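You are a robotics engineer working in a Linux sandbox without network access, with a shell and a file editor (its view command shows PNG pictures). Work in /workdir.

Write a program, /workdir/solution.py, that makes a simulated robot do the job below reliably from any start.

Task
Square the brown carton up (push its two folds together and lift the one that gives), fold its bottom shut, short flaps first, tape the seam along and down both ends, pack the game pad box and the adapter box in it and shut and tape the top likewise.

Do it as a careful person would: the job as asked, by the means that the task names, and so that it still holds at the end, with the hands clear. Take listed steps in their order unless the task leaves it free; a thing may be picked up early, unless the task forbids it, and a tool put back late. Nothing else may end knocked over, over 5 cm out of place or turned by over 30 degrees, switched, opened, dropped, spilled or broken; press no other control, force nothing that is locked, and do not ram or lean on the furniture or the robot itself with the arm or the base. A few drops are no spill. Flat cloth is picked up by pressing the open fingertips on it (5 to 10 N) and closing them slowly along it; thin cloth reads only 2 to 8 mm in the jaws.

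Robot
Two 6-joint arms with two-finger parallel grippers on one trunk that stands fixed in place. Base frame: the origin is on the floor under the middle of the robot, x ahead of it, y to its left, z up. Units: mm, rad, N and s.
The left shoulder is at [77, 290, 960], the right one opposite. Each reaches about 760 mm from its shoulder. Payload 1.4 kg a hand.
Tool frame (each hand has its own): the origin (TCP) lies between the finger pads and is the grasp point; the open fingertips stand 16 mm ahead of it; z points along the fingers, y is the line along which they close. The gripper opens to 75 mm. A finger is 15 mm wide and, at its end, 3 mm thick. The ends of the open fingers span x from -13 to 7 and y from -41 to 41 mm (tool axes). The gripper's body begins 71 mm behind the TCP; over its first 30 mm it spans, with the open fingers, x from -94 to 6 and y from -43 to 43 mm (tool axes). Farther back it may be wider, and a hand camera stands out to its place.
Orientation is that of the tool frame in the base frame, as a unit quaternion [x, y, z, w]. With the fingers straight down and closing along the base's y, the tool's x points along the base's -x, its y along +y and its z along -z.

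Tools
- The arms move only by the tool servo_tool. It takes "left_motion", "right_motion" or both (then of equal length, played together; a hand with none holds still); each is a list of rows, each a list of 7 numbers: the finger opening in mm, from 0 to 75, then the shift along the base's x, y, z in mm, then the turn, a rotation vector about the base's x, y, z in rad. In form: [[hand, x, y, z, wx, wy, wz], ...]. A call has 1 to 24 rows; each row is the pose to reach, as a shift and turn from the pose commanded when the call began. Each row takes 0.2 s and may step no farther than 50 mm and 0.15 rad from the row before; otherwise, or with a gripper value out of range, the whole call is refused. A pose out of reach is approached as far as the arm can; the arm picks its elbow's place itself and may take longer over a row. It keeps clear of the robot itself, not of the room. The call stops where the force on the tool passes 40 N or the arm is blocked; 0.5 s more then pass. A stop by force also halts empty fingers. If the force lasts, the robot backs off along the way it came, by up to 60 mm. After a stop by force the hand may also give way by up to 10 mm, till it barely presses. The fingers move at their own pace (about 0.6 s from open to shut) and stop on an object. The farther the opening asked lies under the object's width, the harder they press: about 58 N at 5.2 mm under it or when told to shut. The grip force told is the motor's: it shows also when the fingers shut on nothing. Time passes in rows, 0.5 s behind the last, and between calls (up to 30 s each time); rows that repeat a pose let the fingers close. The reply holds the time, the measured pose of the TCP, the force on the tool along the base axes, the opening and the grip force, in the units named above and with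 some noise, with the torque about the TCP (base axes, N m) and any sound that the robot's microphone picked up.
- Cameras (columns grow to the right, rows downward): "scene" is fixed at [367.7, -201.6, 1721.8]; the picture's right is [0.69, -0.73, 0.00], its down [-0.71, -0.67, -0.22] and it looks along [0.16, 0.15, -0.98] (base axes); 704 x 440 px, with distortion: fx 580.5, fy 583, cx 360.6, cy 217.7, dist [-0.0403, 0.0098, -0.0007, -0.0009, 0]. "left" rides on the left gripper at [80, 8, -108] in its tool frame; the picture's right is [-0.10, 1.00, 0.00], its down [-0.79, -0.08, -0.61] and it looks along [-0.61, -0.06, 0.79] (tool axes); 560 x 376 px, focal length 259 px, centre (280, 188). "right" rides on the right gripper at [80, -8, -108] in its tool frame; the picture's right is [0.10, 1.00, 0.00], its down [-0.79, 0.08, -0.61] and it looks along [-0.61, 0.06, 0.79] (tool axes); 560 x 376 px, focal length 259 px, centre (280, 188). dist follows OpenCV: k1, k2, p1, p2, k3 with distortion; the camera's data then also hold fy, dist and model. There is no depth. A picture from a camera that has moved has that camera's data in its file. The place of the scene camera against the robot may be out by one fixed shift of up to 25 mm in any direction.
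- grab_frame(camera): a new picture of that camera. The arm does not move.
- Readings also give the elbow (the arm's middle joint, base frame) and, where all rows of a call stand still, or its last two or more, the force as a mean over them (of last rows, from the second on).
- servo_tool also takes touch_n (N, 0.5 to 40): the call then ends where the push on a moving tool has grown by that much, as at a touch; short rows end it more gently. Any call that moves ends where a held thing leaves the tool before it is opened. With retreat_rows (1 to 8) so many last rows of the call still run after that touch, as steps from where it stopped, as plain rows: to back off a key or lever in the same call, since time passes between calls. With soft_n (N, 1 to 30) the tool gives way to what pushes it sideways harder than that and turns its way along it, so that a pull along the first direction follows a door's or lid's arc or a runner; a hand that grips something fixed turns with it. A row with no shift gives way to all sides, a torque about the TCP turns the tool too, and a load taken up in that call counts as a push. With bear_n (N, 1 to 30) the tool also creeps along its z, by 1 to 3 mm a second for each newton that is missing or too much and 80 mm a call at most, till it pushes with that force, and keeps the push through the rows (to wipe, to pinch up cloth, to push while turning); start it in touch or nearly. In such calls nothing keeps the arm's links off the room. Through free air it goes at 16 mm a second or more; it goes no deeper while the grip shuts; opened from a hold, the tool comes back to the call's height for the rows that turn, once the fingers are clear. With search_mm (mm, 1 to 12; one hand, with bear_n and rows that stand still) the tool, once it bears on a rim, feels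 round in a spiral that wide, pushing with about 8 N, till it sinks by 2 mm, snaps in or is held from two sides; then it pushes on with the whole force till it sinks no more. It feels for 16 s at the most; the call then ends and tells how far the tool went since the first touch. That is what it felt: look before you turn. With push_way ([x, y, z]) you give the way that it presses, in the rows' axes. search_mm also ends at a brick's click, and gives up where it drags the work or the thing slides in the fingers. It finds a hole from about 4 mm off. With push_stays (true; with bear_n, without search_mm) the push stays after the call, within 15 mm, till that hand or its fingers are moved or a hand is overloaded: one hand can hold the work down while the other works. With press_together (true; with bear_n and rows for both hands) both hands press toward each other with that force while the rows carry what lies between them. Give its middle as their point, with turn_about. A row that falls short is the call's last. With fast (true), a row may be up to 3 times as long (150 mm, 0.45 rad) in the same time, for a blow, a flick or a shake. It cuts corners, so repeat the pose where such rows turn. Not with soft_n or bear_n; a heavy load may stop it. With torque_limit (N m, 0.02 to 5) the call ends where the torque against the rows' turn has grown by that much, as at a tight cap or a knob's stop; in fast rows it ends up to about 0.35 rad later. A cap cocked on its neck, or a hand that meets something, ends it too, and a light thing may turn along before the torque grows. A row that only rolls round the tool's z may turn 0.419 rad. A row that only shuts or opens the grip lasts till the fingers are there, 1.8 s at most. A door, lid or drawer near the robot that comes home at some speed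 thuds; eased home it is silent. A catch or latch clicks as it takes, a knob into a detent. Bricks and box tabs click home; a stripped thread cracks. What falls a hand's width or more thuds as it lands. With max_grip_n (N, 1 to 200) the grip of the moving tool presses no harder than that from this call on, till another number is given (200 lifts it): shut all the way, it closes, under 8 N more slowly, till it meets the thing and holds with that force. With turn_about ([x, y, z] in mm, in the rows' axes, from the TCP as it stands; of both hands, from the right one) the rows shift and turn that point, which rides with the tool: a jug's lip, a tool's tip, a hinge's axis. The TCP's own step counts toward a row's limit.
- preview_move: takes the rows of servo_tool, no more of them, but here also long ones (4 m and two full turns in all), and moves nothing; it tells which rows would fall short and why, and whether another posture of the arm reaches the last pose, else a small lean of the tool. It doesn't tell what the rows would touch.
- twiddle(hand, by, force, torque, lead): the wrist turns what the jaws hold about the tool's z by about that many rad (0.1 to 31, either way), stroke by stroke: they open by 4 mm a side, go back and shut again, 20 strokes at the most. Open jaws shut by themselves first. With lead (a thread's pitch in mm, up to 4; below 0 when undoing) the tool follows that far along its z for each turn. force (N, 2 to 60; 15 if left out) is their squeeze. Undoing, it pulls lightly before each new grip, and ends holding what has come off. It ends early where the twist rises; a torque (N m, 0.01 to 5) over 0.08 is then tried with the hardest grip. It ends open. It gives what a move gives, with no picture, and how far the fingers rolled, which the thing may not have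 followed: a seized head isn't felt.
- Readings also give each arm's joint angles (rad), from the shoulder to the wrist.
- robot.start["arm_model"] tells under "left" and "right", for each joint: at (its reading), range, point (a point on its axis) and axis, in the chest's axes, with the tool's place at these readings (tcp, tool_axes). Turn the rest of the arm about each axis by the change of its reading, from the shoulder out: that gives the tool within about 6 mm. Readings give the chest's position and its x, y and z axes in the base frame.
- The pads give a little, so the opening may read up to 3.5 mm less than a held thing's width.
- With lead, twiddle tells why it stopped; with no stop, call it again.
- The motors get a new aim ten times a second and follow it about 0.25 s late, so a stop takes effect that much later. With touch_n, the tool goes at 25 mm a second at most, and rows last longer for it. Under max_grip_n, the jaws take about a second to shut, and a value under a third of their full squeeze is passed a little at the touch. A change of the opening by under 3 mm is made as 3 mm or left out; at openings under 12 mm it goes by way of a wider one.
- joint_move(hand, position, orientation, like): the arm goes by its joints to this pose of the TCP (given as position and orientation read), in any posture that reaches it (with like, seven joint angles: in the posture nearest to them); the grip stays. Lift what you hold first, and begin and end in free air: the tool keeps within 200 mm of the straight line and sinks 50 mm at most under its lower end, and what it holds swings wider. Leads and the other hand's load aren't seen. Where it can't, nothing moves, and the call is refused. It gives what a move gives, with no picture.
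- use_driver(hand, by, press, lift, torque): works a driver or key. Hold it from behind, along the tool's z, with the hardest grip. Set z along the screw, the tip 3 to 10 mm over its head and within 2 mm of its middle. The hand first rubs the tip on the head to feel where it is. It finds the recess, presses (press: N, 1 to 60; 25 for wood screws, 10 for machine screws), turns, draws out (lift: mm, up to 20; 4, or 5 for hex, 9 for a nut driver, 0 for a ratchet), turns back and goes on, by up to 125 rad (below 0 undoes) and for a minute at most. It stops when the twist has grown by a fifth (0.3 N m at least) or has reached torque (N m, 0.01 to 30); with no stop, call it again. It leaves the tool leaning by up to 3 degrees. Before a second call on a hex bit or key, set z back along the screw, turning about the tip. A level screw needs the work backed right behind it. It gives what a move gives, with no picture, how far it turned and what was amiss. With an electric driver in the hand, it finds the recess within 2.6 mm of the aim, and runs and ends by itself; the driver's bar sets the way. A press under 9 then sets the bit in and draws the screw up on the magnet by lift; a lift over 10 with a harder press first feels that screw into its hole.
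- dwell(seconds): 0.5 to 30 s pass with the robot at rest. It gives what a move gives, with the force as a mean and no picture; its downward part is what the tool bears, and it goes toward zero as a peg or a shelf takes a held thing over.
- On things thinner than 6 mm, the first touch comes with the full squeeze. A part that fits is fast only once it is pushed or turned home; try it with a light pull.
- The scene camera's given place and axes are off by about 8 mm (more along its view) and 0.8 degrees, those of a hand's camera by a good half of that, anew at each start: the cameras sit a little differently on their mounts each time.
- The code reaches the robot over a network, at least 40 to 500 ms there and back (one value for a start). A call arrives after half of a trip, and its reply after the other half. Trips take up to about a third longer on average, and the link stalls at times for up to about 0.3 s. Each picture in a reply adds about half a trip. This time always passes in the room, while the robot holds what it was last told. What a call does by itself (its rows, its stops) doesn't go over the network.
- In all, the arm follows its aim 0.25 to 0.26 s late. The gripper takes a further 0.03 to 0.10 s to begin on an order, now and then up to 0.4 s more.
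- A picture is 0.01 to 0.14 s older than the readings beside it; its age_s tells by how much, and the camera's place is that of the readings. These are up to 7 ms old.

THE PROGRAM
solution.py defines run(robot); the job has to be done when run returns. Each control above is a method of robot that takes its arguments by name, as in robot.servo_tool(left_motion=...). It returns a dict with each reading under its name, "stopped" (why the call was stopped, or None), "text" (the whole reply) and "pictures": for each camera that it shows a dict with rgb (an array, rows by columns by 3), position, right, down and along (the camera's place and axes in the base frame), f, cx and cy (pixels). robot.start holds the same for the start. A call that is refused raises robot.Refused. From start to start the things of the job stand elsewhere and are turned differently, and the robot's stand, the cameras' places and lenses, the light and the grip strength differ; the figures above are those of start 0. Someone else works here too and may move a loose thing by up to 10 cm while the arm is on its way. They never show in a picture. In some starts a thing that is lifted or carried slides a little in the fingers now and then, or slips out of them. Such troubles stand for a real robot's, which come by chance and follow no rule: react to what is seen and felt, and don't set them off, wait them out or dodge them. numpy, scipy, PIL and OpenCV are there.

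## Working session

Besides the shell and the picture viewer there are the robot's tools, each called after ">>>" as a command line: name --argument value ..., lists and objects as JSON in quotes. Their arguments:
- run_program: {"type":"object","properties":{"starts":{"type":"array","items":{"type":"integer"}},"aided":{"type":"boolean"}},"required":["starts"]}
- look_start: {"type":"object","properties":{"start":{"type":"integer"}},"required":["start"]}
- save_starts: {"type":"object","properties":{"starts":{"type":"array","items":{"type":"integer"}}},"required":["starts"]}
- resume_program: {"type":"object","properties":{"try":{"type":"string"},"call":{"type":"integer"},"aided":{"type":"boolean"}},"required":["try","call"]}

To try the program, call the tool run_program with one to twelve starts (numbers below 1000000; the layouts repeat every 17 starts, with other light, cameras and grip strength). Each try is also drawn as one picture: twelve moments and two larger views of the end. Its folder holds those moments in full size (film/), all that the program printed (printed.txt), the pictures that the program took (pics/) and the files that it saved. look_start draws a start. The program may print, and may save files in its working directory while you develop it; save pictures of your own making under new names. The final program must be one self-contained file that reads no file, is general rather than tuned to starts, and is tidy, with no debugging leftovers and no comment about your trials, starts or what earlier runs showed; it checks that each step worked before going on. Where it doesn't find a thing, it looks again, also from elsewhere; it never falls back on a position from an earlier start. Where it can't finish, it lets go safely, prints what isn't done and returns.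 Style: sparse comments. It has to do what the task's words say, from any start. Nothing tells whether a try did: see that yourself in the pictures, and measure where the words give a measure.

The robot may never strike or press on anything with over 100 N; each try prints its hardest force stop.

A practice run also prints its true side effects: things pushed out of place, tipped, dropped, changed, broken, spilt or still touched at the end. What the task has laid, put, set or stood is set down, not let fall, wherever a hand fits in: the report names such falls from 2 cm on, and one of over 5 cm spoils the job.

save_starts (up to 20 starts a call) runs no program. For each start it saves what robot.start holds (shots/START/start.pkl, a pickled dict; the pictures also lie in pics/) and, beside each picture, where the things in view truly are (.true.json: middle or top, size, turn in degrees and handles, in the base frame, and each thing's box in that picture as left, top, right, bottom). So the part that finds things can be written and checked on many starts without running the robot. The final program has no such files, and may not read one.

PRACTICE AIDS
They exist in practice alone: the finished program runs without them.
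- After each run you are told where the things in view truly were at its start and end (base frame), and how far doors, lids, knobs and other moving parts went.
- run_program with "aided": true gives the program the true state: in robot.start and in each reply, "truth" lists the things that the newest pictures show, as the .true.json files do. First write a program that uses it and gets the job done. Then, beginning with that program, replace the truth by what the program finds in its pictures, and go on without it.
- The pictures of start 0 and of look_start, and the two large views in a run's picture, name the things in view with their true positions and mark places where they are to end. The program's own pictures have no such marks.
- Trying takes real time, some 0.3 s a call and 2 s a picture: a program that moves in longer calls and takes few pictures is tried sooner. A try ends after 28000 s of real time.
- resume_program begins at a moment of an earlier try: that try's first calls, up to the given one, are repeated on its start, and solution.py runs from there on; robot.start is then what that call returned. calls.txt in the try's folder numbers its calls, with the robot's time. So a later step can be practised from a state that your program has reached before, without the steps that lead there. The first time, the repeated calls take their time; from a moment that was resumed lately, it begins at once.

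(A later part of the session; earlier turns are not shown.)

>>> run_program --starts '[310,311,312,313,314,315,316,317,318,319,320,321]' --aided false

```text
start 310: the program ran to its end; ended at 1007 s after 493 calls; force stops 0; side effects: none; picture: runs/070_start310/film.png
truly, at the start (base frame, mm): game pad box middle [502.0, 145.0, 760.0], turned -100.0 degrees; brown carton inside top [501.0, -59.0, 823.0], turned -125.0 degrees; adapter box middle [480.0, 257.0, 765.0], turned -70.0 degrees; brown carton back bottom flap middle [371.0, -163.0, 751.0], turned to 0.0 degrees (shut 90.0, open 0.0); brown carton right bottom flap middle [356.0, -190.0, 745.0], turned to -0.0 degrees (shut 90.0, open 0.0); brown carton back wall middle [445.0, -215.0, 751.0], turned to 178.0 degrees (shut 90.0, open 0.0); brown carton front bottom flap middle [463.0, -32.0, 742.0], turned to 0.0 degrees (shut 90.0, open 0.0); brown carton left bottom flap middle [483.0, -10.0, 748.0], turned to 0.0 degrees (shut 90.0, open 0.0); brown carton left wall middle [555.0, -60.0, 748.0], turned to 2.0 degrees (shut 90.0, open 0.0); brown carton back top flap middle [520.0, -268.0, 751.0], turned to 0.0 degrees (shut 90.0, open 0.0); brown carton front top flap middle [612.0, -137.0, 742.0], turned to 0.0 degrees (shut 90.0, open 0.0); brown carton left top flap middle [626.0, -111.0, 748.0], turned to 0.0 degrees (shut 90.0, open 0.0)
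truly, at the end (base frame, mm): brown carton middle [488.0, -6.0, 792.0], turned -29.0 degrees; brown carton back wall middle [415.0, -153.0, 792.0], turned to 92.4 degrees (shut 90.0, open 0.0); brown carton left wall middle [353.0, -26.0, 792.0], turned to 87.6 degrees (shut 90.0, open 0.0); brown carton left top flap middle [390.0, -44.0, 839.0], turned to 90.0 degrees (shut 90.0, open 0.0); brown carton back top flap middle [434.0, -117.0, 843.0], turned to 90.2 degrees (shut 90.0, open 0.0); red tape gun middle [500.0, -542.0, 769.0], turned 14.0 degrees; brown carton front top flap middle [468.0, -42.0, 843.0], turned to 90.3 degrees (shut 90.0, open 0.0); brown carton left bottom flap middle [390.0, -44.0, 745.0], turned to 89.7 degrees (shut 90.0, open 0.0)
truly, parts that move: brown carton back bottom flap turns from 90 (shut) to 0 (open) degrees: 0 at the start, -6 to 90.4 on the way, 90 at the end; brown carton right bottom flap turns from 90 (shut) to 0 (open) degrees: -0 at the start, -0 to 152.9 on the way, 89.7 at the end; brown carton back wall turns from 90 (shut) to 0 (open) degrees: 178 at the start, 45 to 178 on the way, 92.4 at the end; brown carton front bottom flap turns from 90 (shut) to 0 (open) degrees: 0 at the start, -2.3 to 90.4 on the way, 90 at the end; brown carton left bottom flap turns from 90 (shut) to 0 (open) degrees: 0 at the start, -0.1 to 152.4 on the way, 89.7 at the end; brown carton left wall turns from 90 (shut) to 0 (open) degrees: 2 at the start, 2 to 135 on the way, 87.6 at the end; brown carton back top flap turns from 90 (shut) to 0 (open) degrees: 0 at the start, -3.5 to 90.3 on the way, 90.2 at the end; brown carton front top flap turns from 90 (shut) to 0 (open) degrees: 0 at the start, 0 to 90.3 on the way, 90.3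 at the end
The carton is packed and taped.

start 311: the program ran to its end; ended at 964 s after 473 calls; force stops 0; side effects: none; picture: runs/070_start311/film.png
truly, at the start (base frame, mm): brown carton middle [394.0, -104.0, 742.0], turned -111.0 degrees; game pad box middle [360.0, 179.0, 760.0], turned -94.0 degrees; brown carton inside top [353.0, -88.0, 823.0], turned -111.0 degrees; adapter box middle [364.0, 284.0, 765.0], turned -97.0 degrees; brown carton front bottom flap middle [309.0, -71.0, 742.0], turned to 0.0 degrees (shut 90.0, open 0.0); brown carton left bottom flap middle [324.0, -44.0, 748.0], turned to 0.0 degrees (shut 90.0, open 0.0); brown carton left wall middle [405.0, -76.0, 748.0], turned to 2.0 degrees (shut 90.0, open 0.0); brown carton back bottom flap middle [251.0, -220.0, 751.0], turned to 0.0 degrees (shut 90.0, open 0.0); brown carton back wall middle [336.0, -253.0, 751.0], turned to 178.0 degrees (shut 90.0, open 0.0); brown carton left top flap middle [486.0, -108.0, 748.0], turned to 0.0 degrees (shut 90.0, open 0.0); brown carton front top flap middle [479.0, -138.0, 742.0], turned to 0.0 degrees (shut 90.0, open 0.0); brown carton back top flap middle [421.0, -286.0, 751.0], turned to 0.0 degrees (shut 90.0, open 0.0); red tape gun middle [388.0, -487.0, 769.0], turned 17.0 degrees
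truly, at the end (base frame, mm): brown carton middle [492.0, 9.0, 792.0], turned -28.0 degrees; red tape gun middle [387.0, -489.0, 769.0], turned 17.0 degrees; brown carton left wall middle [358.0, -12.0, 792.0], turned to 87.6 degrees (shut 90.0, open 0.0); brown carton left top flap middle [394.0, -30.0, 839.0], turned to 90.0 degrees (shut 90.0, open 0.0); brown carton back wall middle [421.0, -139.0, 792.0], turned to 92.4 degrees (shut 90.0, open 0.0); brown carton back top flap middle [440.0, -103.0, 843.0], turned to 90.2 degrees (shut 90.0, open 0.0); brown carton front top flap middle [473.0, -27.0, 843.0], turned to 90.3 degrees (shut 90.0, open 0.0); brown carton left bottom flap middle [394.0, -30.0, 745.0], turned to 89.7 degrees (shut 90.0, open 0.0)
truly, parts that move: brown carton front bottom flap turns from 90 (shut) to 0 (open) degrees: 0 at the start, -2.8 to 90.4 on the way, 90 at the end; brown carton left bottom flap turns from 90 (shut) to 0 (open) degrees: 0 at the start, -0.1 to 152.3 on the way, 89.7 at the end; brown carton left wall turns from 90 (shut) to 0 (open) degrees: 2 at the start, 2 to 135 on the way, 87.6 at the end; brown carton back bottom flap turns from 90 (shut) to 0 (open) degrees: 0 at the start, -5.2 to 90.4 on the way, 90 at the end; brown carton back wall turns from 90 (shut) to 0 (open) degrees: 178 at the start, 45 to 178 on the way, 92.4 at the end; brown carton left top flap turns from 90 (shut) to 0 (open) degrees: 0 at the start, 0 to 108.6 on the way, 90 at the end; brown carton front top flap turns from 90 (shut) to 0 (open) degrees: 0 at the start, 0 to 90.3 on the way, 90.3 at the end; brown carton back top flap turns from 90 (shut) to 0 (open) degrees: 0 at the start, -5.2 to 90.3 on the way, 90.2 at the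 end
The carton is packed and taped.

start 312: the program ran to its end; ended at 970 s after 467 calls; force stops 0; side effects: none; picture: runs/070_start312/film.png
truly, at the start (base frame, mm): game pad box middle [450.0, 125.0, 760.0], turned -90.0 degrees; brown carton inside top [433.0, -74.0, 823.0], turned -102.0 degrees; adapter box middle [450.0, 220.0, 765.0], turned -90.0 degrees; brown carton back bottom flap middle [355.0, -221.0, 751.0], turned to 0.0 degrees (shut 90.0, open 0.0); brown carton front bottom flap middle [387.0, -64.0, 742.0], turned to 0.0 degrees (shut 90.0, open 0.0); brown carton left bottom flap middle [397.0, -36.0, 748.0], turned to 0.0 degrees (shut 90.0, open 0.0); brown carton back wall middle [445.0, -239.0, 751.0], turned to 178.0 degrees (shut 90.0, open 0.0); brown carton left wall middle [483.0, -53.0, 748.0], turned to 2.0 degrees (shut 90.0, open 0.0); brown carton back top flap middle [534.0, -258.0, 751.0], turned to 0.0 degrees (shut 90.0, open 0.0); brown carton front top flap middle [566.0, -101.0, 742.0], turned to 0.0 degrees (shut 90.0, open 0.0); brown carton left top flap middle [569.0, -71.0, 748.0], turned to 0.0 degrees (shut 90.0, open 0.0)
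truly, at the end (base frame, mm): brown carton middle [478.0, -4.0, 792.0], turned -27.0 degrees; red tape gun middle [457.0, -494.0, 769.0], turned 0.0 degrees; brown carton back wall middle [409.0, -153.0, 792.0], turned to 92.4 degrees (shut 90.0, open 0.0); brown carton left wall middle [344.0, -27.0, 792.0], turned to 87.6 degrees (shut 90.0, open 0.0); brown carton back top flap middle [428.0, -116.0, 843.0], turned to 90.2 degrees (shut 90.0, open 0.0); brown carton left top flap middle [381.0, -44.0, 839.0], turned to 90.0 degrees (shut 90.0, open 0.0); brown carton front top flap middle [459.0, -40.0, 843.0], turned to 90.3 degrees (shut 90.0, open 0.0); brown carton left bottom flap middle [381.0, -44.0, 745.0], turned to 89.7 degrees (shut 90.0, open 0.0)
truly, parts that move: brown carton back bottom flap turns from 90 (shut) to 0 (open) degrees: 0 at the start, -6.3 to 90.4 on the way, 90 at the end; brown carton front bottom flap turns from 90 (shut) to 0 (open) degrees: 0 at the start, -2.3 to 90.4 on the way, 90 at the end; brown carton left bottom flap turns from 90 (shut) to 0 (open) degrees: 0 at the start, -0.1 to 152.4 on the way, 89.7 at the end; brown carton back wall turns from 90 (shut) to 0 (open) degrees: 178 at the start, 45 to 178 on the way, 92.4 at the end; brown carton left wall turns from 90 (shut) to 0 (open) degrees: 2 at the start, 2 to 135 on the way, 87.6 at the end; brown carton back top flap turns from 90 (shut) to 0 (open) degrees: 0 at the start, -4.5 to 90.3 on the way, 90.2 at the end; brown carton front top flap turns from 90 (shut) to 0 (open) degrees: 0 at the start, 0 to 90.3 on the way, 90.3 at the end; brown carton left top flap turns from 90 (shut) to 0 (open) degrees: 0 at the start, 0 to 109.7 on the way, 90 at the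 end
The carton is packed and taped.

start 313: the program ran to its end; ended at 1198 s after 522 calls; force stops 0; side effects: none; picture: runs/070_start313/film.png
truly, at the start (base frame, mm): brown carton middle [472.0, -162.0, 742.0], turned -74.0 degrees; game pad box middle [472.0, 99.0, 760.0], turned -86.0 degrees; brown carton inside top [429.0, -174.0, 823.0], turned -74.0 degrees; adapter box middle [536.0, 241.0, 765.0], turned -113.0 degrees; brown carton left bottom flap middle [380.0, -157.0, 748.0], turned to 0.0 degrees (shut 90.0, open 0.0); brown carton front bottom flap middle [384.0, -187.0, 742.0], turned to 0.0 degrees (shut 90.0, open 0.0); brown carton left wall middle [464.0, -133.0, 748.0], turned to 2.0 degrees (shut 90.0, open 0.0); brown carton back bottom flap middle [427.0, -341.0, 751.0], turned to 0.0 degrees (shut 90.0, open 0.0); brown carton back wall middle [515.0, -316.0, 751.0], turned to 178.0 degrees (shut 90.0, open 0.0); brown carton left top flap middle [548.0, -110.0, 748.0], turned to 0.0 degrees (shut 90.0, open 0.0); brown carton front top flap middle [560.0, -138.0, 742.0], turned to 0.0 degrees (shut 90.0, open 0.0); brown carton back top flap middle [603.0, -292.0, 751.0], turned to 0.0 degrees (shut 90.0, open 0.0)
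truly, at the end (base frame, mm): brown carton middle [490.0, -7.0, 792.0], turned -28.0 degrees; brown carton back wall middle [418.0, -154.0, 792.0], turned to 92.4 degrees (shut 90.0, open 0.0); brown carton left wall middle [356.0, -27.0, 792.0], turned to 87.6 degrees (shut 90.0, open 0.0); brown carton left top flap middle [392.0, -45.0, 839.0], turned to 90.0 degrees (shut 90.0, open 0.0); red tape gun middle [481.0, -521.0, 769.0], turned 10.0 degrees; brown carton back top flap middle [437.0, -118.0, 843.0], turned to 90.2 degrees (shut 90.0, open 0.0); brown carton front top flap middle [471.0, -43.0, 843.0], turned to 90.3 degrees (shut 90.0, open 0.0)
truly, parts that move: brown carton left bottom flap turns from 90 (shut) to 0 (open) degrees: 0 at the start, -0.1 to 152.3 on the way, 89.7 at the end; brown carton front bottom flap turns from 90 (shut) to 0 (open) degrees: 0 at the start, -2.7 to 90.4 on the way, 90 at the end; brown carton left wall turns from 90 (shut) to 0 (open) degrees: 2 at the start, 2 to 135 on the way, 87.6 at the end; brown carton back bottom flap turns from 90 (shut) to 0 (open) degrees: 0 at the start, -5.8 to 90.4 on the way, 90 at the end; brown carton back wall turns from 90 (shut) to 0 (open) degrees: 178 at the start, 45 to 178 on the way, 92.4 at the end; brown carton left top flap turns from 90 (shut) to 0 (open) degrees: 0 at the start, 0 to 105.5 on the way, 90 at the end; brown carton front top flap turns from 90 (shut) to 0 (open) degrees: 0 at the start, -0.3 to 90.3 on the way, 90.3 at the end; brown carton back top flap turns from 90 (shut) to 0 (open) degrees: 0 at the start, -4.9 to 90.3 on the way, 90.2 at the end
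Trying to shut and tape the top: tape is missing on the seam.
The carton is packed and taped.

start 314: the program ran to its end; ended at 1053 s after 525 calls; force stops 0; side effects: none; picture: runs/070_start314/film.png
truly, at the start (base frame, mm): game pad box middle [450.0, 175.0, 760.0], turned -90.0 degrees; brown carton inside top [362.0, -3.0, 823.0], turned -104.0 degrees; adapter box middle [449.0, 257.0, 765.0], turned -82.0 degrees; brown carton front bottom flap middle [317.0, 8.0, 742.0], turned to 0.0 degrees (shut 90.0, open 0.0); brown carton left bottom flap middle [328.0, 37.0, 748.0], turned to 0.0 degrees (shut 90.0, open 0.0); brown carton back bottom flap middle [278.0, -147.0, 751.0], turned to 0.0 degrees (shut 90.0, open 0.0); brown carton right bottom flap middle [274.0, -177.0, 745.0], turned to -0.0 degrees (shut 90.0, open 0.0); brown carton left wall middle [413.0, 15.0, 748.0], turned to 2.0 degrees (shut 90.0, open 0.0); brown carton back wall middle [367.0, -169.0, 751.0], turned to 178.0 degrees (shut 90.0, open 0.0); brown carton right wall middle [359.0, -198.0, 745.0], turned to 2.0 degrees (shut 90.0, open 0.0); brown carton left top flap middle [497.0, -6.0, 748.0], turned to 0.0 degrees (shut 90.0, open 0.0); brown carton front top flap middle [494.0, -36.0, 742.0], turned to 0.0 degrees (shut 90.0, open 0.0); brown carton back top flap middle [455.0, -191.0, 751.0], turned to 0.0 degrees (shut 90.0, open 0.0); brown carton right top flap middle [444.0, -219.0, 745.0], turned to -0.0 degrees (shut 90.0, open 0.0)
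truly, at the end (base frame, mm): brown carton middle [461.0, -5.0, 792.0], turned -27.0 degrees; red tape gun middle [439.0, -446.0, 769.0], turned 6.0 degrees; brown carton back wall middle [392.0, -153.0, 792.0], turned to 92.4 degrees (shut 90.0, open 0.0); brown carton back top flap middle [411.0, -117.0, 843.0], turned to 90.2 degrees (shut 90.0, open 0.0); brown carton left wall middle [327.0, -28.0, 792.0], turned to 87.6 degrees (shut 90.0, open 0.0); brown carton left top flap middle [364.0, -45.0, 839.0], turned to 90.0 degrees (shut 90.0, open 0.0); brown carton front top flap middle [443.0, -41.0, 843.0], turned to 90.3 degrees (shut 90.0, open 0.0); brown carton right top flap middle [490.0, -113.0, 838.0], turned to 91.8 degrees (shut 90.0, open 0.0); brown carton back bottom flap middle [411.0, -117.0, 742.0], turned to 90.0 degrees (shut 90.0, open 0.0); brown carton left bottom flap middle [364.0, -45.0, 745.0], turned to 89.7 degrees (shut 90.0, open 0.0)
truly, parts that move: brown carton front bottom flap turns from 90 (shut) to 0 (open) degrees: 0 at the start, -2.8 to 90.4 on the way, 90 at the end; brown carton left bottom flap turns from 90 (shut) to 0 (open) degrees: 0 at the start, -0.1 to 152.2 on the way, 89.7 at the end; brown carton back bottom flap turns from 90 (shut) to 0 (open) degrees: 0 at the start, -5.9 to 90.4 on the way, 90 at the end; brown carton right bottom flap turns from 90 (shut) to 0 (open) degrees: -0 at the start, -0 to 152.1 on the way, 89.7 at the end; brown carton left wall turns from 90 (shut) to 0 (open) degrees: 2 at the start, 2 to 135 on the way, 87.6 at the end; brown carton back wall turns from 90 (shut) to 0 (open) degrees: 178 at the start, 45 to 178 on the way, 92.4 at the end; brown carton right wall turns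 from 90 (shut) to 0 (open) degrees: 2 at the start, 2 to 135 on the way, 87.6 at the end; brown carton left top flap turns from 90 (shut) to 0 (open) degrees: 0 at the start, 0 to 106.8 on the way, 90 at the end
The carton is packed and taped.

start 315: the program ran to its end; ended at 1223 s after 529 calls; force stops 0; side effects: none; picture: runs/070_start315/film.png
truly, at the start (base frame, mm): brown carton middle [410.0, -25.0, 742.0], turned -99.0 degrees; game pad box middle [435.0, 152.0, 760.0], turned -93.0 degrees; brown carton inside top [366.0, -18.0, 823.0], turned -99.0 degrees; adapter box middle [466.0, 243.0, 765.0], turned -80.0 degrees; brown carton back bottom flap middle [294.0, -168.0, 751.0], turned to 0.0 degrees (shut 90.0, open 0.0); brown carton right bottom flap middle [293.0, -198.0, 745.0], turned to -0.0 degrees (shut 90.0, open 0.0); brown carton back wall middle [384.0, -183.0, 751.0], turned to 178.0 degrees (shut 90.0, open 0.0); brown carton front bottom flap middle [320.0, -10.0, 742.0], turned to 0.0 degrees (shut 90.0, open 0.0); brown carton right wall middle [379.0, -213.0, 745.0], turned to 2.0 degrees (shut 90.0, open 0.0); brown carton left bottom flap middle [329.0, 19.0, 748.0], turned to 0.0 degrees (shut 90.0, open 0.0); brown carton left wall middle [415.0, 5.0, 748.0], turned to 2.0 degrees (shut 90.0, open 0.0); brown carton back top flap middle [474.0, -198.0, 751.0], turned to 0.0 degrees (shut 90.0, open 0.0); brown carton right top flap middle [466.0, -227.0, 745.0], turned to -0.0 degrees (shut 90.0, open 0.0); brown carton front top flap middle [500.0, -40.0, 742.0], turned to 0.0 degrees (shut 90.0, open 0.0); brown carton left top flap middle [501.0, -9.0, 748.0], turned to 0.0 degrees (shut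 90.0, open 0.0)
truly, at the end (base frame, mm): brown carton middle [481.0, -82.0, 792.0], turned -99.0 degrees; game pad box middle [449.0, -48.0, 767.0], turned -3.0 degrees; brown carton inside top [400.0, -69.0, 748.0], turned -99.0 degrees; adapter box middle [380.0, -47.0, 772.0], turned -9.0 degrees; brown carton right top flap middle [383.0, -184.0, 880.0], turned to -1.5 degrees (shut 90.0, open 0.0); brown carton left top flap middle [416.0, 37.0, 880.0], turned to 0.8 degrees (shut 90.0, open 0.0); brown carton right wall middle [383.0, -183.0, 792.0], turned to 87.6 degrees (shut 90.0, open 0.0); brown carton back top flap middle [317.0, -64.0, 884.0], turned to -1.1 degrees (shut 90.0, open 0.0); brown carton left wall middle [416.0, 38.0, 792.0], turned to 87.6 degrees (shut 90.0, open 0.0); red tape gun middle [451.0, -521.0, 769.0], turned 8.0 degrees; brown carton right bottom flap middle [387.0, -143.0, 746.0], turned to 89.9 degrees (shut 90.0, open 0.0); brown carton back wall middle [318.0, -64.0, 792.0], turned to 92.4 degrees (shut 90.0, open 0.0); brown carton left bottom flap middle [411.0, -2.0, 746.0], turned to 89.9 degrees (shut 90.0, open 0.0); brown carton front top flap middle [481.0, -82.0, 884.0], turned to -0.1 degrees (shut 90.0, open 0.0)
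truly, parts that move: brown carton back bottom flap turns from 90 (shut) to 0 (open) degrees: 0 at the start, -6.5 to 90.4 on the way, 90.2 at the end; brown carton right bottom flap turns from 90 (shut) to 0 (open) degrees: -0 at the start, -0 to 151.9 on the way, 89.9 at the end; brown carton back wall turns from 90 (shut) to 0 (open) degrees: 178 at the start, 45 to 178 on the way, 92.4 at the end; brown carton front bottom flap turns from 90 (shut) to 0 (open) degrees: 0 at the start, -2.8 to 90.4 on the way, 90.2 at the end; brown carton right wall turns from 90 (shut) to 0 (open) degrees: 2 at the start, 2 to 135 on the way, 87.6 at the end; brown carton left bottom flap turns from 90 (shut) to 0 (open) degrees: 0 at the start, -0.1 to 152.1 on the way, 89.9 at the end; brown carton left wall turns from 90 (shut) to 0 (open) degrees: 2 at the start, 2 to 135 on the way, 87.6 at the end; brown carton back top flap turns from 90 (shut) to 0 (open) degrees: 0 at the start, -3.4 to 6.5 on the way, -1.1 at the end
Trying to fold the top's short flaps: the carton does not stay in its place.
Trying to fold the top's short flaps: the carton does not stay in its place.
Trying to fold the top's short flaps: the carton does not stay in its place.
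Trying to fold the top's short flaps: the carton does not stay in its place.
Trying to fold the top's short flaps: the carton does not stay in its place.
Not done: fold the top's short flaps; shut and tape the top.

start 316: the program ran to its end; ended at 982 s after 502 calls; force stops 0; side effects: none; picture: runs/070_start316/film.png
truly, at the start (base frame, mm): brown carton middle [428.0, -19.0, 742.0], turned -100.0 degrees; game pad box middle [473.0, 204.0, 760.0], turned -89.0 degrees; brown carton inside top [384.0, -12.0, 823.0], turned -100.0 degrees; adapter box middle [413.0, 302.0, 765.0], turned -92.0 degrees; brown carton left bottom flap middle [347.0, 25.0, 748.0], turned to 0.0 degrees (shut 90.0, open 0.0); red tape gun middle [421.0, -470.0, 769.0], turned 0.0 degrees; brown carton left wall middle [433.0, 10.0, 748.0], turned to 2.0 degrees (shut 90.0, open 0.0); brown carton front bottom flap middle [338.0, -4.0, 742.0], turned to 0.0 degrees (shut 90.0, open 0.0); brown carton left top flap middle [519.0, -4.0, 748.0], turned to 0.0 degrees (shut 90.0, open 0.0); brown carton right bottom flap middle [310.0, -192.0, 745.0], turned to -0.0 degrees (shut 90.0, open 0.0); brown carton right wall middle [396.0, -207.0, 745.0], turned to 2.0 degrees (shut 90.0, open 0.0); brown carton front top flap middle [518.0, -34.0, 742.0], turned to 0.0 degrees (shut 90.0, open 0.0); brown carton back bottom flap middle [311.0, -162.0, 751.0], turned to 0.0 degrees (shut 90.0, open 0.0); brown carton back wall middle [401.0, -177.0, 751.0], turned to 178.0 degrees (shut 90.0, open 0.0); brown carton back top flap middle [492.0, -192.0, 751.0], turned to 0.0 degrees (shut 90.0, open 0.0)
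truly, at the end (base frame, mm): brown carton middle [465.0, -7.0, 792.0], turned -27.0 degrees; red tape gun middle [417.0, -470.0, 769.0], turned 0.0 degrees; brown carton back wall middle [395.0, -155.0, 792.0], turned to 92.4 degrees (shut 90.0, open 0.0); brown carton back top flap middle [414.0, -119.0, 843.0], turned to 90.2 degrees (shut 90.0, open 0.0); brown carton left wall middle [331.0, -29.0, 792.0], turned to 87.6 degrees (shut 90.0, open 0.0); brown carton left top flap middle [368.0, -47.0, 839.0], turned to 90.0 degrees (shut 90.0, open 0.0); brown carton front top flap middle [446.0, -43.0, 843.0], turned to 90.3 degrees (shut 90.0, open 0.0); brown carton left bottom flap middle [368.0, -47.0, 745.0], turned to 89.7 degrees (shut 90.0, open 0.0); brown carton right top flap middle [493.0, -115.0, 838.0], turned to 92.0 degrees (shut 90.0, open 0.0)
truly, parts that move: brown carton left bottom flap turns from 90 (shut) to 0 (open) degrees: 0 at the start, -0.1 to 152.4 on the way, 89.7 at the end; brown carton left wall turns from 90 (shut) to 0 (open) degrees: 2 at the start, 2 to 135 on the way, 87.6 at the end; brown carton front bottom flap turns from 90 (shut) to 0 (open) degrees: 0 at the start, -2.6 to 90.4 on the way, 90 at the end; brown carton left top flap turns from 90 (shut) to 0 (open) degrees: 0 at the start, 0 to 109.9 on the way, 90 at the end; brown carton right bottom flap turns from 90 (shut) to 0 (open) degrees: -0 at the start, -0 to 152.5 on the way, 89.7 at the end; brown carton right wall turns from 90 (shut) to 0 (open) degrees: 2 at the start, 2 to 92.6 on the way, 87.6 at the end; brown carton front top flap turns from 90 (shut) to 0 (open) degrees: 0 at the start, 0 to 90.3 on the way, 90.3 at the end; brown carton back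 bottom flap turns from 90 (shut) to 0 (open) degrees: 0 at the start, -5.9 to 90.4 on the way, 90 at the end
Trying to pack the adapter box: the move was stopped (stopped in row 6 (left hand): the held thing left the tool; the commanded pose is now the measured one).
The carton is packed and taped.

start 317: the program ran to its end; ended at 963 s after 498 calls; force stops 0; side effects: none; picture: runs/070_start317/film.png
truly, at the start (base frame, mm): brown carton middle [440.0, -67.0, 742.0], turned -92.0 degrees; game pad box middle [469.0, 110.0, 760.0], turned -77.0 degrees; brown carton inside top [396.0, -66.0, 823.0], turned -92.0 degrees; adapter box middle [440.0, 219.0, 765.0], turned -79.0 degrees; brown carton back bottom flap middle [344.0, -224.0, 751.0], turned to 0.0 degrees (shut 90.0, open 0.0); brown carton front bottom flap middle [349.0, -64.0, 742.0], turned to 0.0 degrees (shut 90.0, open 0.0); brown carton left bottom flap middle [354.0, -34.0, 748.0], turned to 0.0 degrees (shut 90.0, open 0.0); brown carton back wall middle [435.0, -227.0, 751.0], turned to 178.0 degrees (shut 90.0, open 0.0); brown carton left wall middle [441.0, -37.0, 748.0], turned to 2.0 degrees (shut 90.0, open 0.0); brown carton back top flap middle [527.0, -229.0, 751.0], turned to 0.0 degrees (shut 90.0, open 0.0); brown carton front top flap middle [531.0, -70.0, 742.0], turned to 0.0 degrees (shut 90.0, open 0.0); brown carton left top flap middle [528.0, -39.0, 748.0], turned to 0.0 degrees (shut 90.0, open 0.0)
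truly, at the end (base frame, mm): brown carton middle [488.0, -1.0, 792.0], turned -28.0 degrees; red tape gun middle [437.0, -519.0, 769.0], turned -21.0 degrees; brown carton back wall middle [415.0, -148.0, 792.0], turned to 92.1 degrees (shut 90.0, open 0.0); brown carton left wall middle [353.0, -21.0, 792.0], turned to 87.9 degrees (shut 90.0, open 0.0); brown carton left top flap middle [389.0, -39.0, 839.0], turned to 90.0 degrees (shut 90.0, open 0.0); brown carton back top flap middle [434.0, -112.0, 843.0], turned to 90.2 degrees (shut 90.0, open 0.0); brown carton front top flap middle [468.0, -37.0, 843.0], turned to 90.3 degrees (shut 90.0, open 0.0)
truly, parts that move: brown carton back bottom flap turns from 90 (shut) to 0 (open) degrees: 0 at the start, -6.3 to 90.4 on the way, 90 at the end; brown carton front bottom flap turns from 90 (shut) to 0 (open) degrees: 0 at the start, -2.9 to 90.4 on the way, 90 at the end; brown carton left bottom flap turns from 90 (shut) to 0 (open) degrees: 0 at the start, -0.1 to 151.7 on the way, 89.7 at the end; brown carton back wall turns from 90 (shut) to 0 (open) degrees: 178 at the start, 45 to 178 on the way, 92.1 at the end; brown carton left wall turns from 90 (shut) to 0 (open) degrees: 2 at the start, 2 to 135 on the way, 87.9 at the end; brown carton back top flap turns from 90 (shut) to 0 (open) degrees: 0 at the start, -4 to 90.3 on the way, 90.2 at the end; brown carton front top flap turns from 90 (shut) to 0 (open) degrees: 0 at the start, 0 to 90.3 on the way, 90.3 at the end; brown carton left top flap turns from 90 (shut) to 0 (open) degrees: 0 at the start, 0 to 107.9 on the way, 90 at the end
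The carton is packed and taped.

start 318: the program ran to its end; ended at 1024 s after 497 calls; force stops 0; side effects: none; picture: runs/070_start318/film.png
truly, at the start (base frame, mm): game pad box middle [417.0, 156.0, 760.0], turned -94.0 degrees; brown carton inside top [366.0, -5.0, 823.0], turned -101.0 degrees; adapter box middle [393.0, 308.0, 765.0], turned -97.0 degrees; brown carton front bottom flap middle [320.0, 4.0, 742.0], turned to 0.0 degrees (shut 90.0, open 0.0); brown carton left bottom flap middle [329.0, 33.0, 748.0], turned to 0.0 degrees (shut 90.0, open 0.0); brown carton back bottom flap middle [290.0, -153.0, 751.0], turned to 0.0 degrees (shut 90.0, open 0.0); brown carton left wall middle [415.0, 16.0, 748.0], turned to 2.0 degrees (shut 90.0, open 0.0); brown carton back wall middle [380.0, -170.0, 751.0], turned to 178.0 degrees (shut 90.0, open 0.0); brown carton left top flap middle [501.0, 0.0, 748.0], turned to 0.0 degrees (shut 90.0, open 0.0); brown carton front top flap middle [500.0, -30.0, 742.0], turned to 0.0 degrees (shut 90.0, open 0.0); brown carton back top flap middle [470.0, -187.0, 751.0], turned to 0.0 degrees (shut 90.0, open 0.0)
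truly, at the end (base frame, mm): brown carton middle [468.0, -7.0, 792.0], turned -29.0 degrees; red tape gun middle [381.0, -458.0, 769.0], turned 15.0 degrees; brown carton back wall middle [395.0, -153.0, 792.0], turned to 92.4 degrees (shut 90.0, open 0.0); brown carton left wall middle [334.0, -26.0, 792.0], turned to 87.6 degrees (shut 90.0, open 0.0); brown carton back top flap middle [415.0, -117.0, 843.0], turned to 90.2 degrees (shut 90.0, open 0.0); brown carton left top flap middle [370.0, -44.0, 839.0], turned to 90.0 degrees (shut 90.0, open 0.0); brown carton front top flap middle [449.0, -42.0, 843.0], turned to 90.3 degrees (shut 90.0, open 0.0); brown carton left bottom flap middle [370.0, -44.0, 745.0], turned to 89.7 degrees (shut 90.0, open 0.0)
truly, parts that move: brown carton front bottom flap turns from 90 (shut) to 0 (open) degrees: 0 at the start, -2.5 to 90.3 on the way, 90 at the end; brown carton left bottom flap turns from 90 (shut) to 0 (open) degrees: 0 at the start, -0.1 to 152.2 on the way, 89.7 at the end; brown carton back bottom flap turns from 90 (shut) to 0 (open) degrees: 0 at the start, -4.9 to 90.4 on the way, 90 at the end; brown carton left wall turns from 90 (shut) to 0 (open) degrees: 2 at the start, 2 to 135 on the way, 87.6 at the end; brown carton back wall turns from 90 (shut) to 0 (open) degrees: 178 at the start, 45 to 178 on the way, 92.4 at the end; brown carton left top flap turns from 90 (shut) to 0 (open) degrees: 0 at the start, 0 to 108.9 on the way, 90 at the end; brown carton front top flap turns from 90 (shut) to 0 (open) degrees: 0 at the start, -0.2 to 90.3 on the way, 90.3 at the end; brown carton back top flap turns from 90 (shut) to 0 (open) degrees: 0 at the start, -4.1 to 90.3 on the way, 90.2 at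 the end
The carton is packed and taped.

start 319: the program ran to its end; ended at 984 s after 487 calls; force stops 0; side effects: none; picture: runs/070_start319/film.png
truly, at the start (base frame, mm): brown carton middle [447.0, -14.0, 742.0], turned -74.0 degrees; game pad box middle [410.0, 184.0, 760.0], turned -104.0 degrees; brown carton inside top [404.0, -27.0, 823.0], turned -74.0 degrees; adapter box middle [473.0, 278.0, 765.0], turned -94.0 degrees; brown carton left bottom flap middle [355.0, -10.0, 748.0], turned to 0.0 degrees (shut 90.0, open 0.0); brown carton front bottom flap middle [359.0, -40.0, 742.0], turned to 0.0 degrees (shut 90.0, open 0.0); brown carton left wall middle [439.0, 15.0, 748.0], turned to 2.0 degrees (shut 90.0, open 0.0); brown carton back bottom flap middle [404.0, -193.0, 751.0], turned to 0.0 degrees (shut 90.0, open 0.0); brown carton back wall middle [492.0, -168.0, 751.0], turned to 178.0 degrees (shut 90.0, open 0.0); brown carton left top flap middle [523.0, 39.0, 748.0], turned to 0.0 degrees (shut 90.0, open 0.0); brown carton front top flap middle [535.0, 11.0, 742.0], turned to 0.0 degrees (shut 90.0, open 0.0); brown carton back top flap middle [579.0, -143.0, 751.0], turned to 0.0 degrees (shut 90.0, open 0.0)
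truly, at the end (base frame, mm): brown carton middle [492.0, -6.0, 792.0], turned -28.0 degrees; red tape gun middle [441.0, -433.0, 769.0], turned -7.0 degrees; brown carton back wall middle [421.0, -154.0, 792.0], turned to 92.4 degrees (shut 90.0, open 0.0); brown carton left wall middle [357.0, -28.0, 792.0], turned to 87.6 degrees (shut 90.0, open 0.0); brown carton left top flap middle [394.0, -46.0, 839.0], turned to 90.0 degrees (shut 90.0, open 0.0); brown carton back top flap middle [440.0, -118.0, 843.0], turned to 90.2 degrees (shut 90.0, open 0.0); brown carton front top flap middle [473.0, -42.0, 843.0], turned to 90.3 degrees (shut 90.0, open 0.0)
truly, parts that move: brown carton left bottom flap turns from 90 (shut) to 0 (open) degrees: 0 at the start, -0.1 to 152.5 on the way, 89.7 at the end; brown carton front bottom flap turns from 90 (shut) to 0 (open) degrees: 0 at the start, -2.8 to 90.4 on the way, 90 at the end; brown carton left wall turns from 90 (shut) to 0 (open) degrees: 2 at the start, 2 to 135 on the way, 87.6 at the end; brown carton back bottom flap turns from 90 (shut) to 0 (open) degrees: 0 at the start, -6 to 90.4 on the way, 90 at the end; brown carton back wall turns from 90 (shut) to 0 (open) degrees: 178 at the start, 45 to 178 on the way, 92.4 at the end; brown carton left top flap turns from 90 (shut) to 0 (open) degrees: 0 at the start, 0 to 110.3 on the way, 90 at the end; brown carton front top flap turns from 90 (shut) to 0 (open) degrees: 0 at the start, 0 to 90.3 on the way, 90.3 at the end; brown carton back top flap turns from 90 (shut) to 0 (open) degrees: 0 at the start, -3.7 to 90.3 on the way, 90.2 at the end
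The carton is packed and taped.

start 320: the program ran to its end; ended at 914 s after 456 calls; force stops 0; side effects: none; picture: runs/070_start320/film.png
truly, at the start (base frame, mm): brown carton middle [440.0, -85.0, 742.0], turned -90.0 degrees; game pad box middle [450.0, 125.0, 760.0], turned -90.0 degrees; brown carton inside top [395.0, -85.0, 823.0], turned -90.0 degrees; adapter box middle [450.0, 220.0, 765.0], turned -90.0 degrees; brown carton front bottom flap middle [349.0, -85.0, 742.0], turned to 0.0 degrees (shut 90.0, open 0.0); brown carton back bottom flap middle [349.0, -245.0, 751.0], turned to 0.0 degrees (shut 90.0, open 0.0); brown carton left bottom flap middle [353.0, -55.0, 748.0], turned to 0.0 degrees (shut 90.0, open 0.0); brown carton back wall middle [440.0, -245.0, 751.0], turned to 178.0 degrees (shut 90.0, open 0.0); brown carton left wall middle [440.0, -55.0, 748.0], turned to 2.0 degrees (shut 90.0, open 0.0); brown carton left top flap middle [527.0, -55.0, 748.0], turned to 0.0 degrees (shut 90.0, open 0.0); brown carton front top flap middle [531.0, -85.0, 742.0], turned to 0.0 degrees (shut 90.0, open 0.0); brown carton back top flap middle [531.0, -245.0, 751.0], turned to 0.0 degrees (shut 90.0, open 0.0); red tape gun middle [460.0, -495.0, 769.0], turned 0.0 degrees
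truly, at the end (base frame, mm): brown carton middle [490.0, 0.0, 792.0], turned -28.0 degrees; red tape gun middle [456.0, -497.0, 769.0], turned 0.0 degrees; brown carton left wall middle [356.0, -23.0, 792.0], turned to 87.6 degrees (shut 90.0, open 0.0); brown carton left top flap middle [393.0, -40.0, 839.0], turned to 90.0 degrees (shut 90.0, open 0.0); brown carton back wall middle [420.0, -148.0, 792.0], turned to 92.4 degrees (shut 90.0, open 0.0); brown carton back top flap middle [439.0, -112.0, 843.0], turned to 90.3 degrees (shut 90.0, open 0.0); brown carton front top flap middle [471.0, -36.0, 843.0], turned to 90.3 degrees (shut 90.0, open 0.0); brown carton left bottom flap middle [393.0, -40.0, 745.0], turned to 89.7 degrees (shut 90.0, open 0.0)
truly, parts that move: brown carton front bottom flap turns from 90 (shut) to 0 (open) degrees: 0 at the start, -2.3 to 90.3 on the way, 90 at the end; brown carton back bottom flap turns from 90 (shut) to 0 (open) degrees: 0 at the start, -5.9 to 90.4 on the way, 90 at the end; brown carton left bottom flap turns from 90 (shut) to 0 (open) degrees: 0 at the start, -0.1 to 152.5 on the way, 89.7 at the end; brown carton back wall turns from 90 (shut) to 0 (open) degrees: 178 at the start, 45 to 178 on the way, 92.4 at the end; brown carton left wall turns from 90 (shut) to 0 (open) degrees: 2 at the start, 2 to 135 on the way, 87.6 at the end; brown carton left top flap turns from 90 (shut) to 0 (open) degrees: 0 at the start, 0 to 109.6 on the way, 90 at the end; brown carton front top flap turns from 90 (shut) to 0 (open) degrees: 0 at the start, 0 to 90.3 on the way, 90.3 at the end; brown carton back top flap turns from 90 (shut) to 0 (open) degrees: 0 at the start, -4.9 to 90.3 on the way, 90.3 at the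 end
The carton is packed and taped.

start 321: the program ran to its end; ended at 998 s after 461 calls; force stops 0; side effects: none; picture: runs/070_start321/film.png
truly, at the start (base frame, mm): brown carton middle [440.0, -85.0, 742.0], turned -90.0 degrees; game pad box middle [450.0, 125.0, 760.0], turned -90.0 degrees; brown carton inside top [395.0, -85.0, 823.0], turned -90.0 degrees; adapter box middle [450.0, 220.0, 765.0], turned -90.0 degrees; brown carton front bottom flap middle [349.0, -85.0, 742.0], turned to 0.0 degrees (shut 90.0, open 0.0); brown carton back bottom flap middle [349.0, -245.0, 751.0], turned to 0.0 degrees (shut 90.0, open 0.0); brown carton left bottom flap middle [353.0, -55.0, 748.0], turned to 0.0 degrees (shut 90.0, open 0.0); brown carton back wall middle [440.0, -245.0, 751.0], turned to 178.0 degrees (shut 90.0, open 0.0); brown carton left wall middle [440.0, -55.0, 748.0], turned to 2.0 degrees (shut 90.0, open 0.0); brown carton left top flap middle [527.0, -55.0, 748.0], turned to 0.0 degrees (shut 90.0, open 0.0); brown carton front top flap middle [531.0, -85.0, 742.0], turned to 0.0 degrees (shut 90.0, open 0.0); brown carton back top flap middle [531.0, -245.0, 751.0], turned to 0.0 degrees (shut 90.0, open 0.0)
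truly, at the end (base frame, mm): brown carton middle [483.0, -4.0, 792.0], turned -27.0 degrees; red tape gun middle [457.0, -496.0, 769.0], turned 0.0 degrees; brown carton back wall middle [415.0, -153.0, 792.0], turned to 92.4 degrees (shut 90.0, open 0.0); brown carton left wall middle [349.0, -28.0, 792.0], turned to 87.6 degrees (shut 90.0, open 0.0); brown carton left top flap middle [386.0, -45.0, 839.0], turned to 90.0 degrees (shut 90.0, open 0.0); brown carton back top flap middle [434.0, -117.0, 843.0], turned to 90.2 degrees (shut 90.0, open 0.0); brown carton front top flap middle [465.0, -41.0, 843.0], turned to 90.3 degrees (shut 90.0, open 0.0)
truly, parts that move: brown carton front bottom flap turns from 90 (shut) to 0 (open) degrees: 0 at the start, -2.6 to 90.3 on the way, 90 at the end; brown carton back bottom flap turns from 90 (shut) to 0 (open) degrees: 0 at the start, -5.9 to 90.4 on the way, 90 at the end; brown carton left bottom flap turns from 90 (shut) to 0 (open) degrees: 0 at the start, -0.1 to 151.7 on the way, 89.7 at the end; brown carton back wall turns from 90 (shut) to 0 (open) degrees: 178 at the start, 45 to 178 on the way, 92.4 at the end; brown carton left wall turns from 90 (shut) to 0 (open) degrees: 2 at the start, 2 to 135 on the way, 87.6 at the end; brown carton left top flap turns from 90 (shut) to 0 (open) degrees: 0 at the start, 0 to 109.4 on the way, 90 at the end; brown carton front top flap turns from 90 (shut) to 0 (open) degrees: 0 at the start, 0 to 90.3 on the way, 90.3 at the end; brown carton back top flap turns from 90 (shut) to 0 (open) degrees: 0 at the start, -4.4 to 90.3 on the way, 90.2 at the end
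The carton is packed and taped.
```

View /workdir/runs/070_start315/film.png

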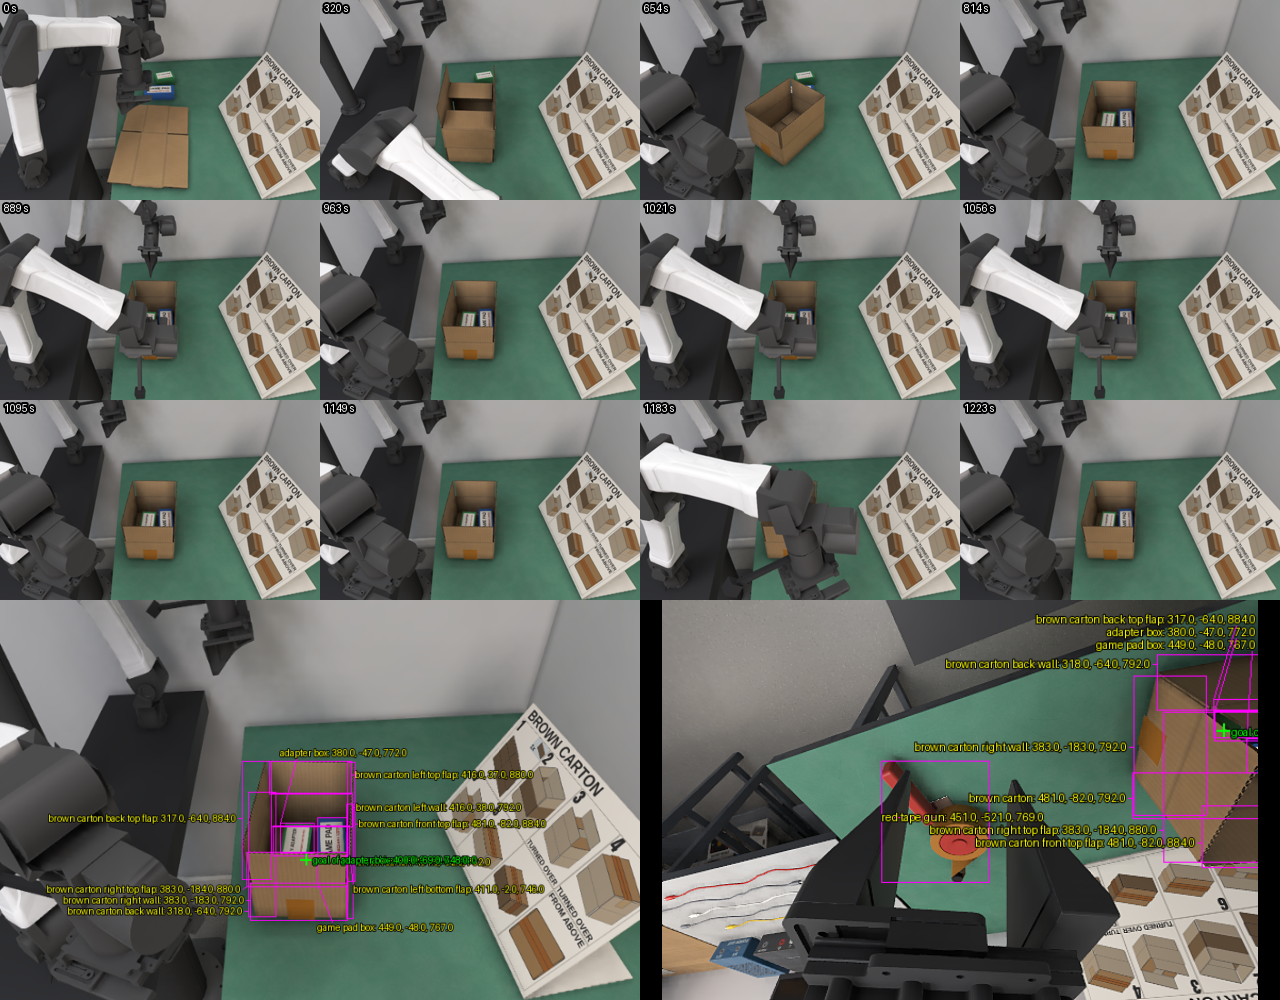

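```bash
cd /workdir && ls runs/070_start315 runs/070_start315/film && ls runs/070_start315/pics | tail -70 | tr '\n' ' ' && sed -n '325,400p' runs/070_start315/calls.txt | cut -c1-110
```

```text
runs/070_start315:
calls.txt
film
film.png
pics
printed.txt
solution.py

runs/070_start315/film:
00_0s.png
01_320s.png
02_654s.png
03_814s.png
04_889s.png
05_963s.png
06_1021s.png
07_1056s.png
08_1095s.png
09_1149s.png
10_1183s.png
11_1223s.png
437_scene.json 437_scene.png 440_scene.json 440_scene.png 443_scene.json 443_scene.png 446_scene.json 446_scene.png 449_scene.json 449_scene.png 452_scene.json 452_scene.png 455_scene.json 455_scene.png 458_scene.json 458_scene.png 467_scene.json 467_scene.png 470_scene.json 470_scene.png 473_scene.json 473_scene.png 476_scene.json 476_scene.png 479_scene.json 479_scene.png 482_scene.json 482_scene.png 485_scene.json 485_scene.png 488_scene.json 488_scene.png 491_scene.json 491_scene.png 500_scene.json 500_scene.png 503_scene.json 503_scene.png 506_scene.json 506_scene.png 509_scene.json 509_scene.png 512_scene.json 512_scene.png 515_scene.json 515_scene.png 518_scene.json 518_scene.png 521_scene.json 521_scene.png 524_scene.json 524_scene.png 533_scene.json 533_scene.png 535_right.json 535_right.png 536_scene.json 536_scene.png 539_scene.json 539_scene.png 540_right.json 540_right.png 544_right.json 544_right.png 553_scene.json 553_scene.png 555_right.json 555_right.png 556_scene.json 556_scene.png 325 739.3 s servo_tool
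326 740.4 s servo_tool
327 740.8 s grab_frame
328 741.4 s grab_frame
329 744.7 s servo_tool
330 745.2 s grab_frame
331 748.7 s servo_tool
332 749.0 s grab_frame
333 751.6 s servo_tool
334 753.3 s servo_tool
335 757.4 s servo_tool
336 759.2 s servo_tool
337 761.4 s servo_tool
338 761.8 s grab_frame
339 766.0 s servo_tool
340 769.7 s servo_tool
341 770.1 s grab_frame
342 774.3 s servo_tool
343 778.5 s servo_tool
344 778.9 s grab_frame
345 783.1 s servo_tool
346 787.2 s servo_tool
347 787.6 s grab_frame
348 791.9 s servo_tool
349 796.0 s servo_tool
350 796.4 s grab_frame
351 800.7 s servo_tool
352 804.9 s servo_tool
353 805.3 s grab_frame
354 809.5 s servo_tool
355 813.7 s servo_tool
356 814.1 s grab_frame
357 818.5 s servo_tool
358 822.6 s servo_tool
359 823.0 s grab_frame
360 827.2 s servo_tool
361 831.5 s servo_tool
362 831.9 s grab_frame
363 834.1 s dwell
364 835.2 s servo_tool
365 836.3 s servo_tool
366 837.3 s servo_tool
367 839.1 s servo_tool
368 840.8 s servo_tool
369 842.5 s servo_tool
370 844.2 s servo_tool
371 844.6 s grab_frame
372 848.8 s servo_tool
373 852.9 s servo_tool
374 853.4 s grab_frame
375 857.7 s servo_tool
376 861.9 s servo_tool
377 862.3 s grab_frame
378 866.5 s servo_tool
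379 870.6 s servo_tool
380 871.0 s grab_frame
381 875.2 s servo_tool
382 879.3 s servo_tool
383 879.7 s grab_frame
384 884.0 s servo_tool
385 888.1 s servo_tool
386 888.6 s grab_frame
387 892.9 s servo_tool
388 897.0 s servo_tool
389 897.3 s grab_frame
390 901.5 s servo_tool
391 905.7 s servo_tool
392 906.1 s grab_frame
393 910.4 s servo_tool
394 914.6 s servo_tool
395 915.0 s grab_frame
396 917.1 s dwell
397 918.2 s servo_tool
398 919.8 s servo_tool
399 920.9 s servo_tool
400 922.6 s servo_tool
```

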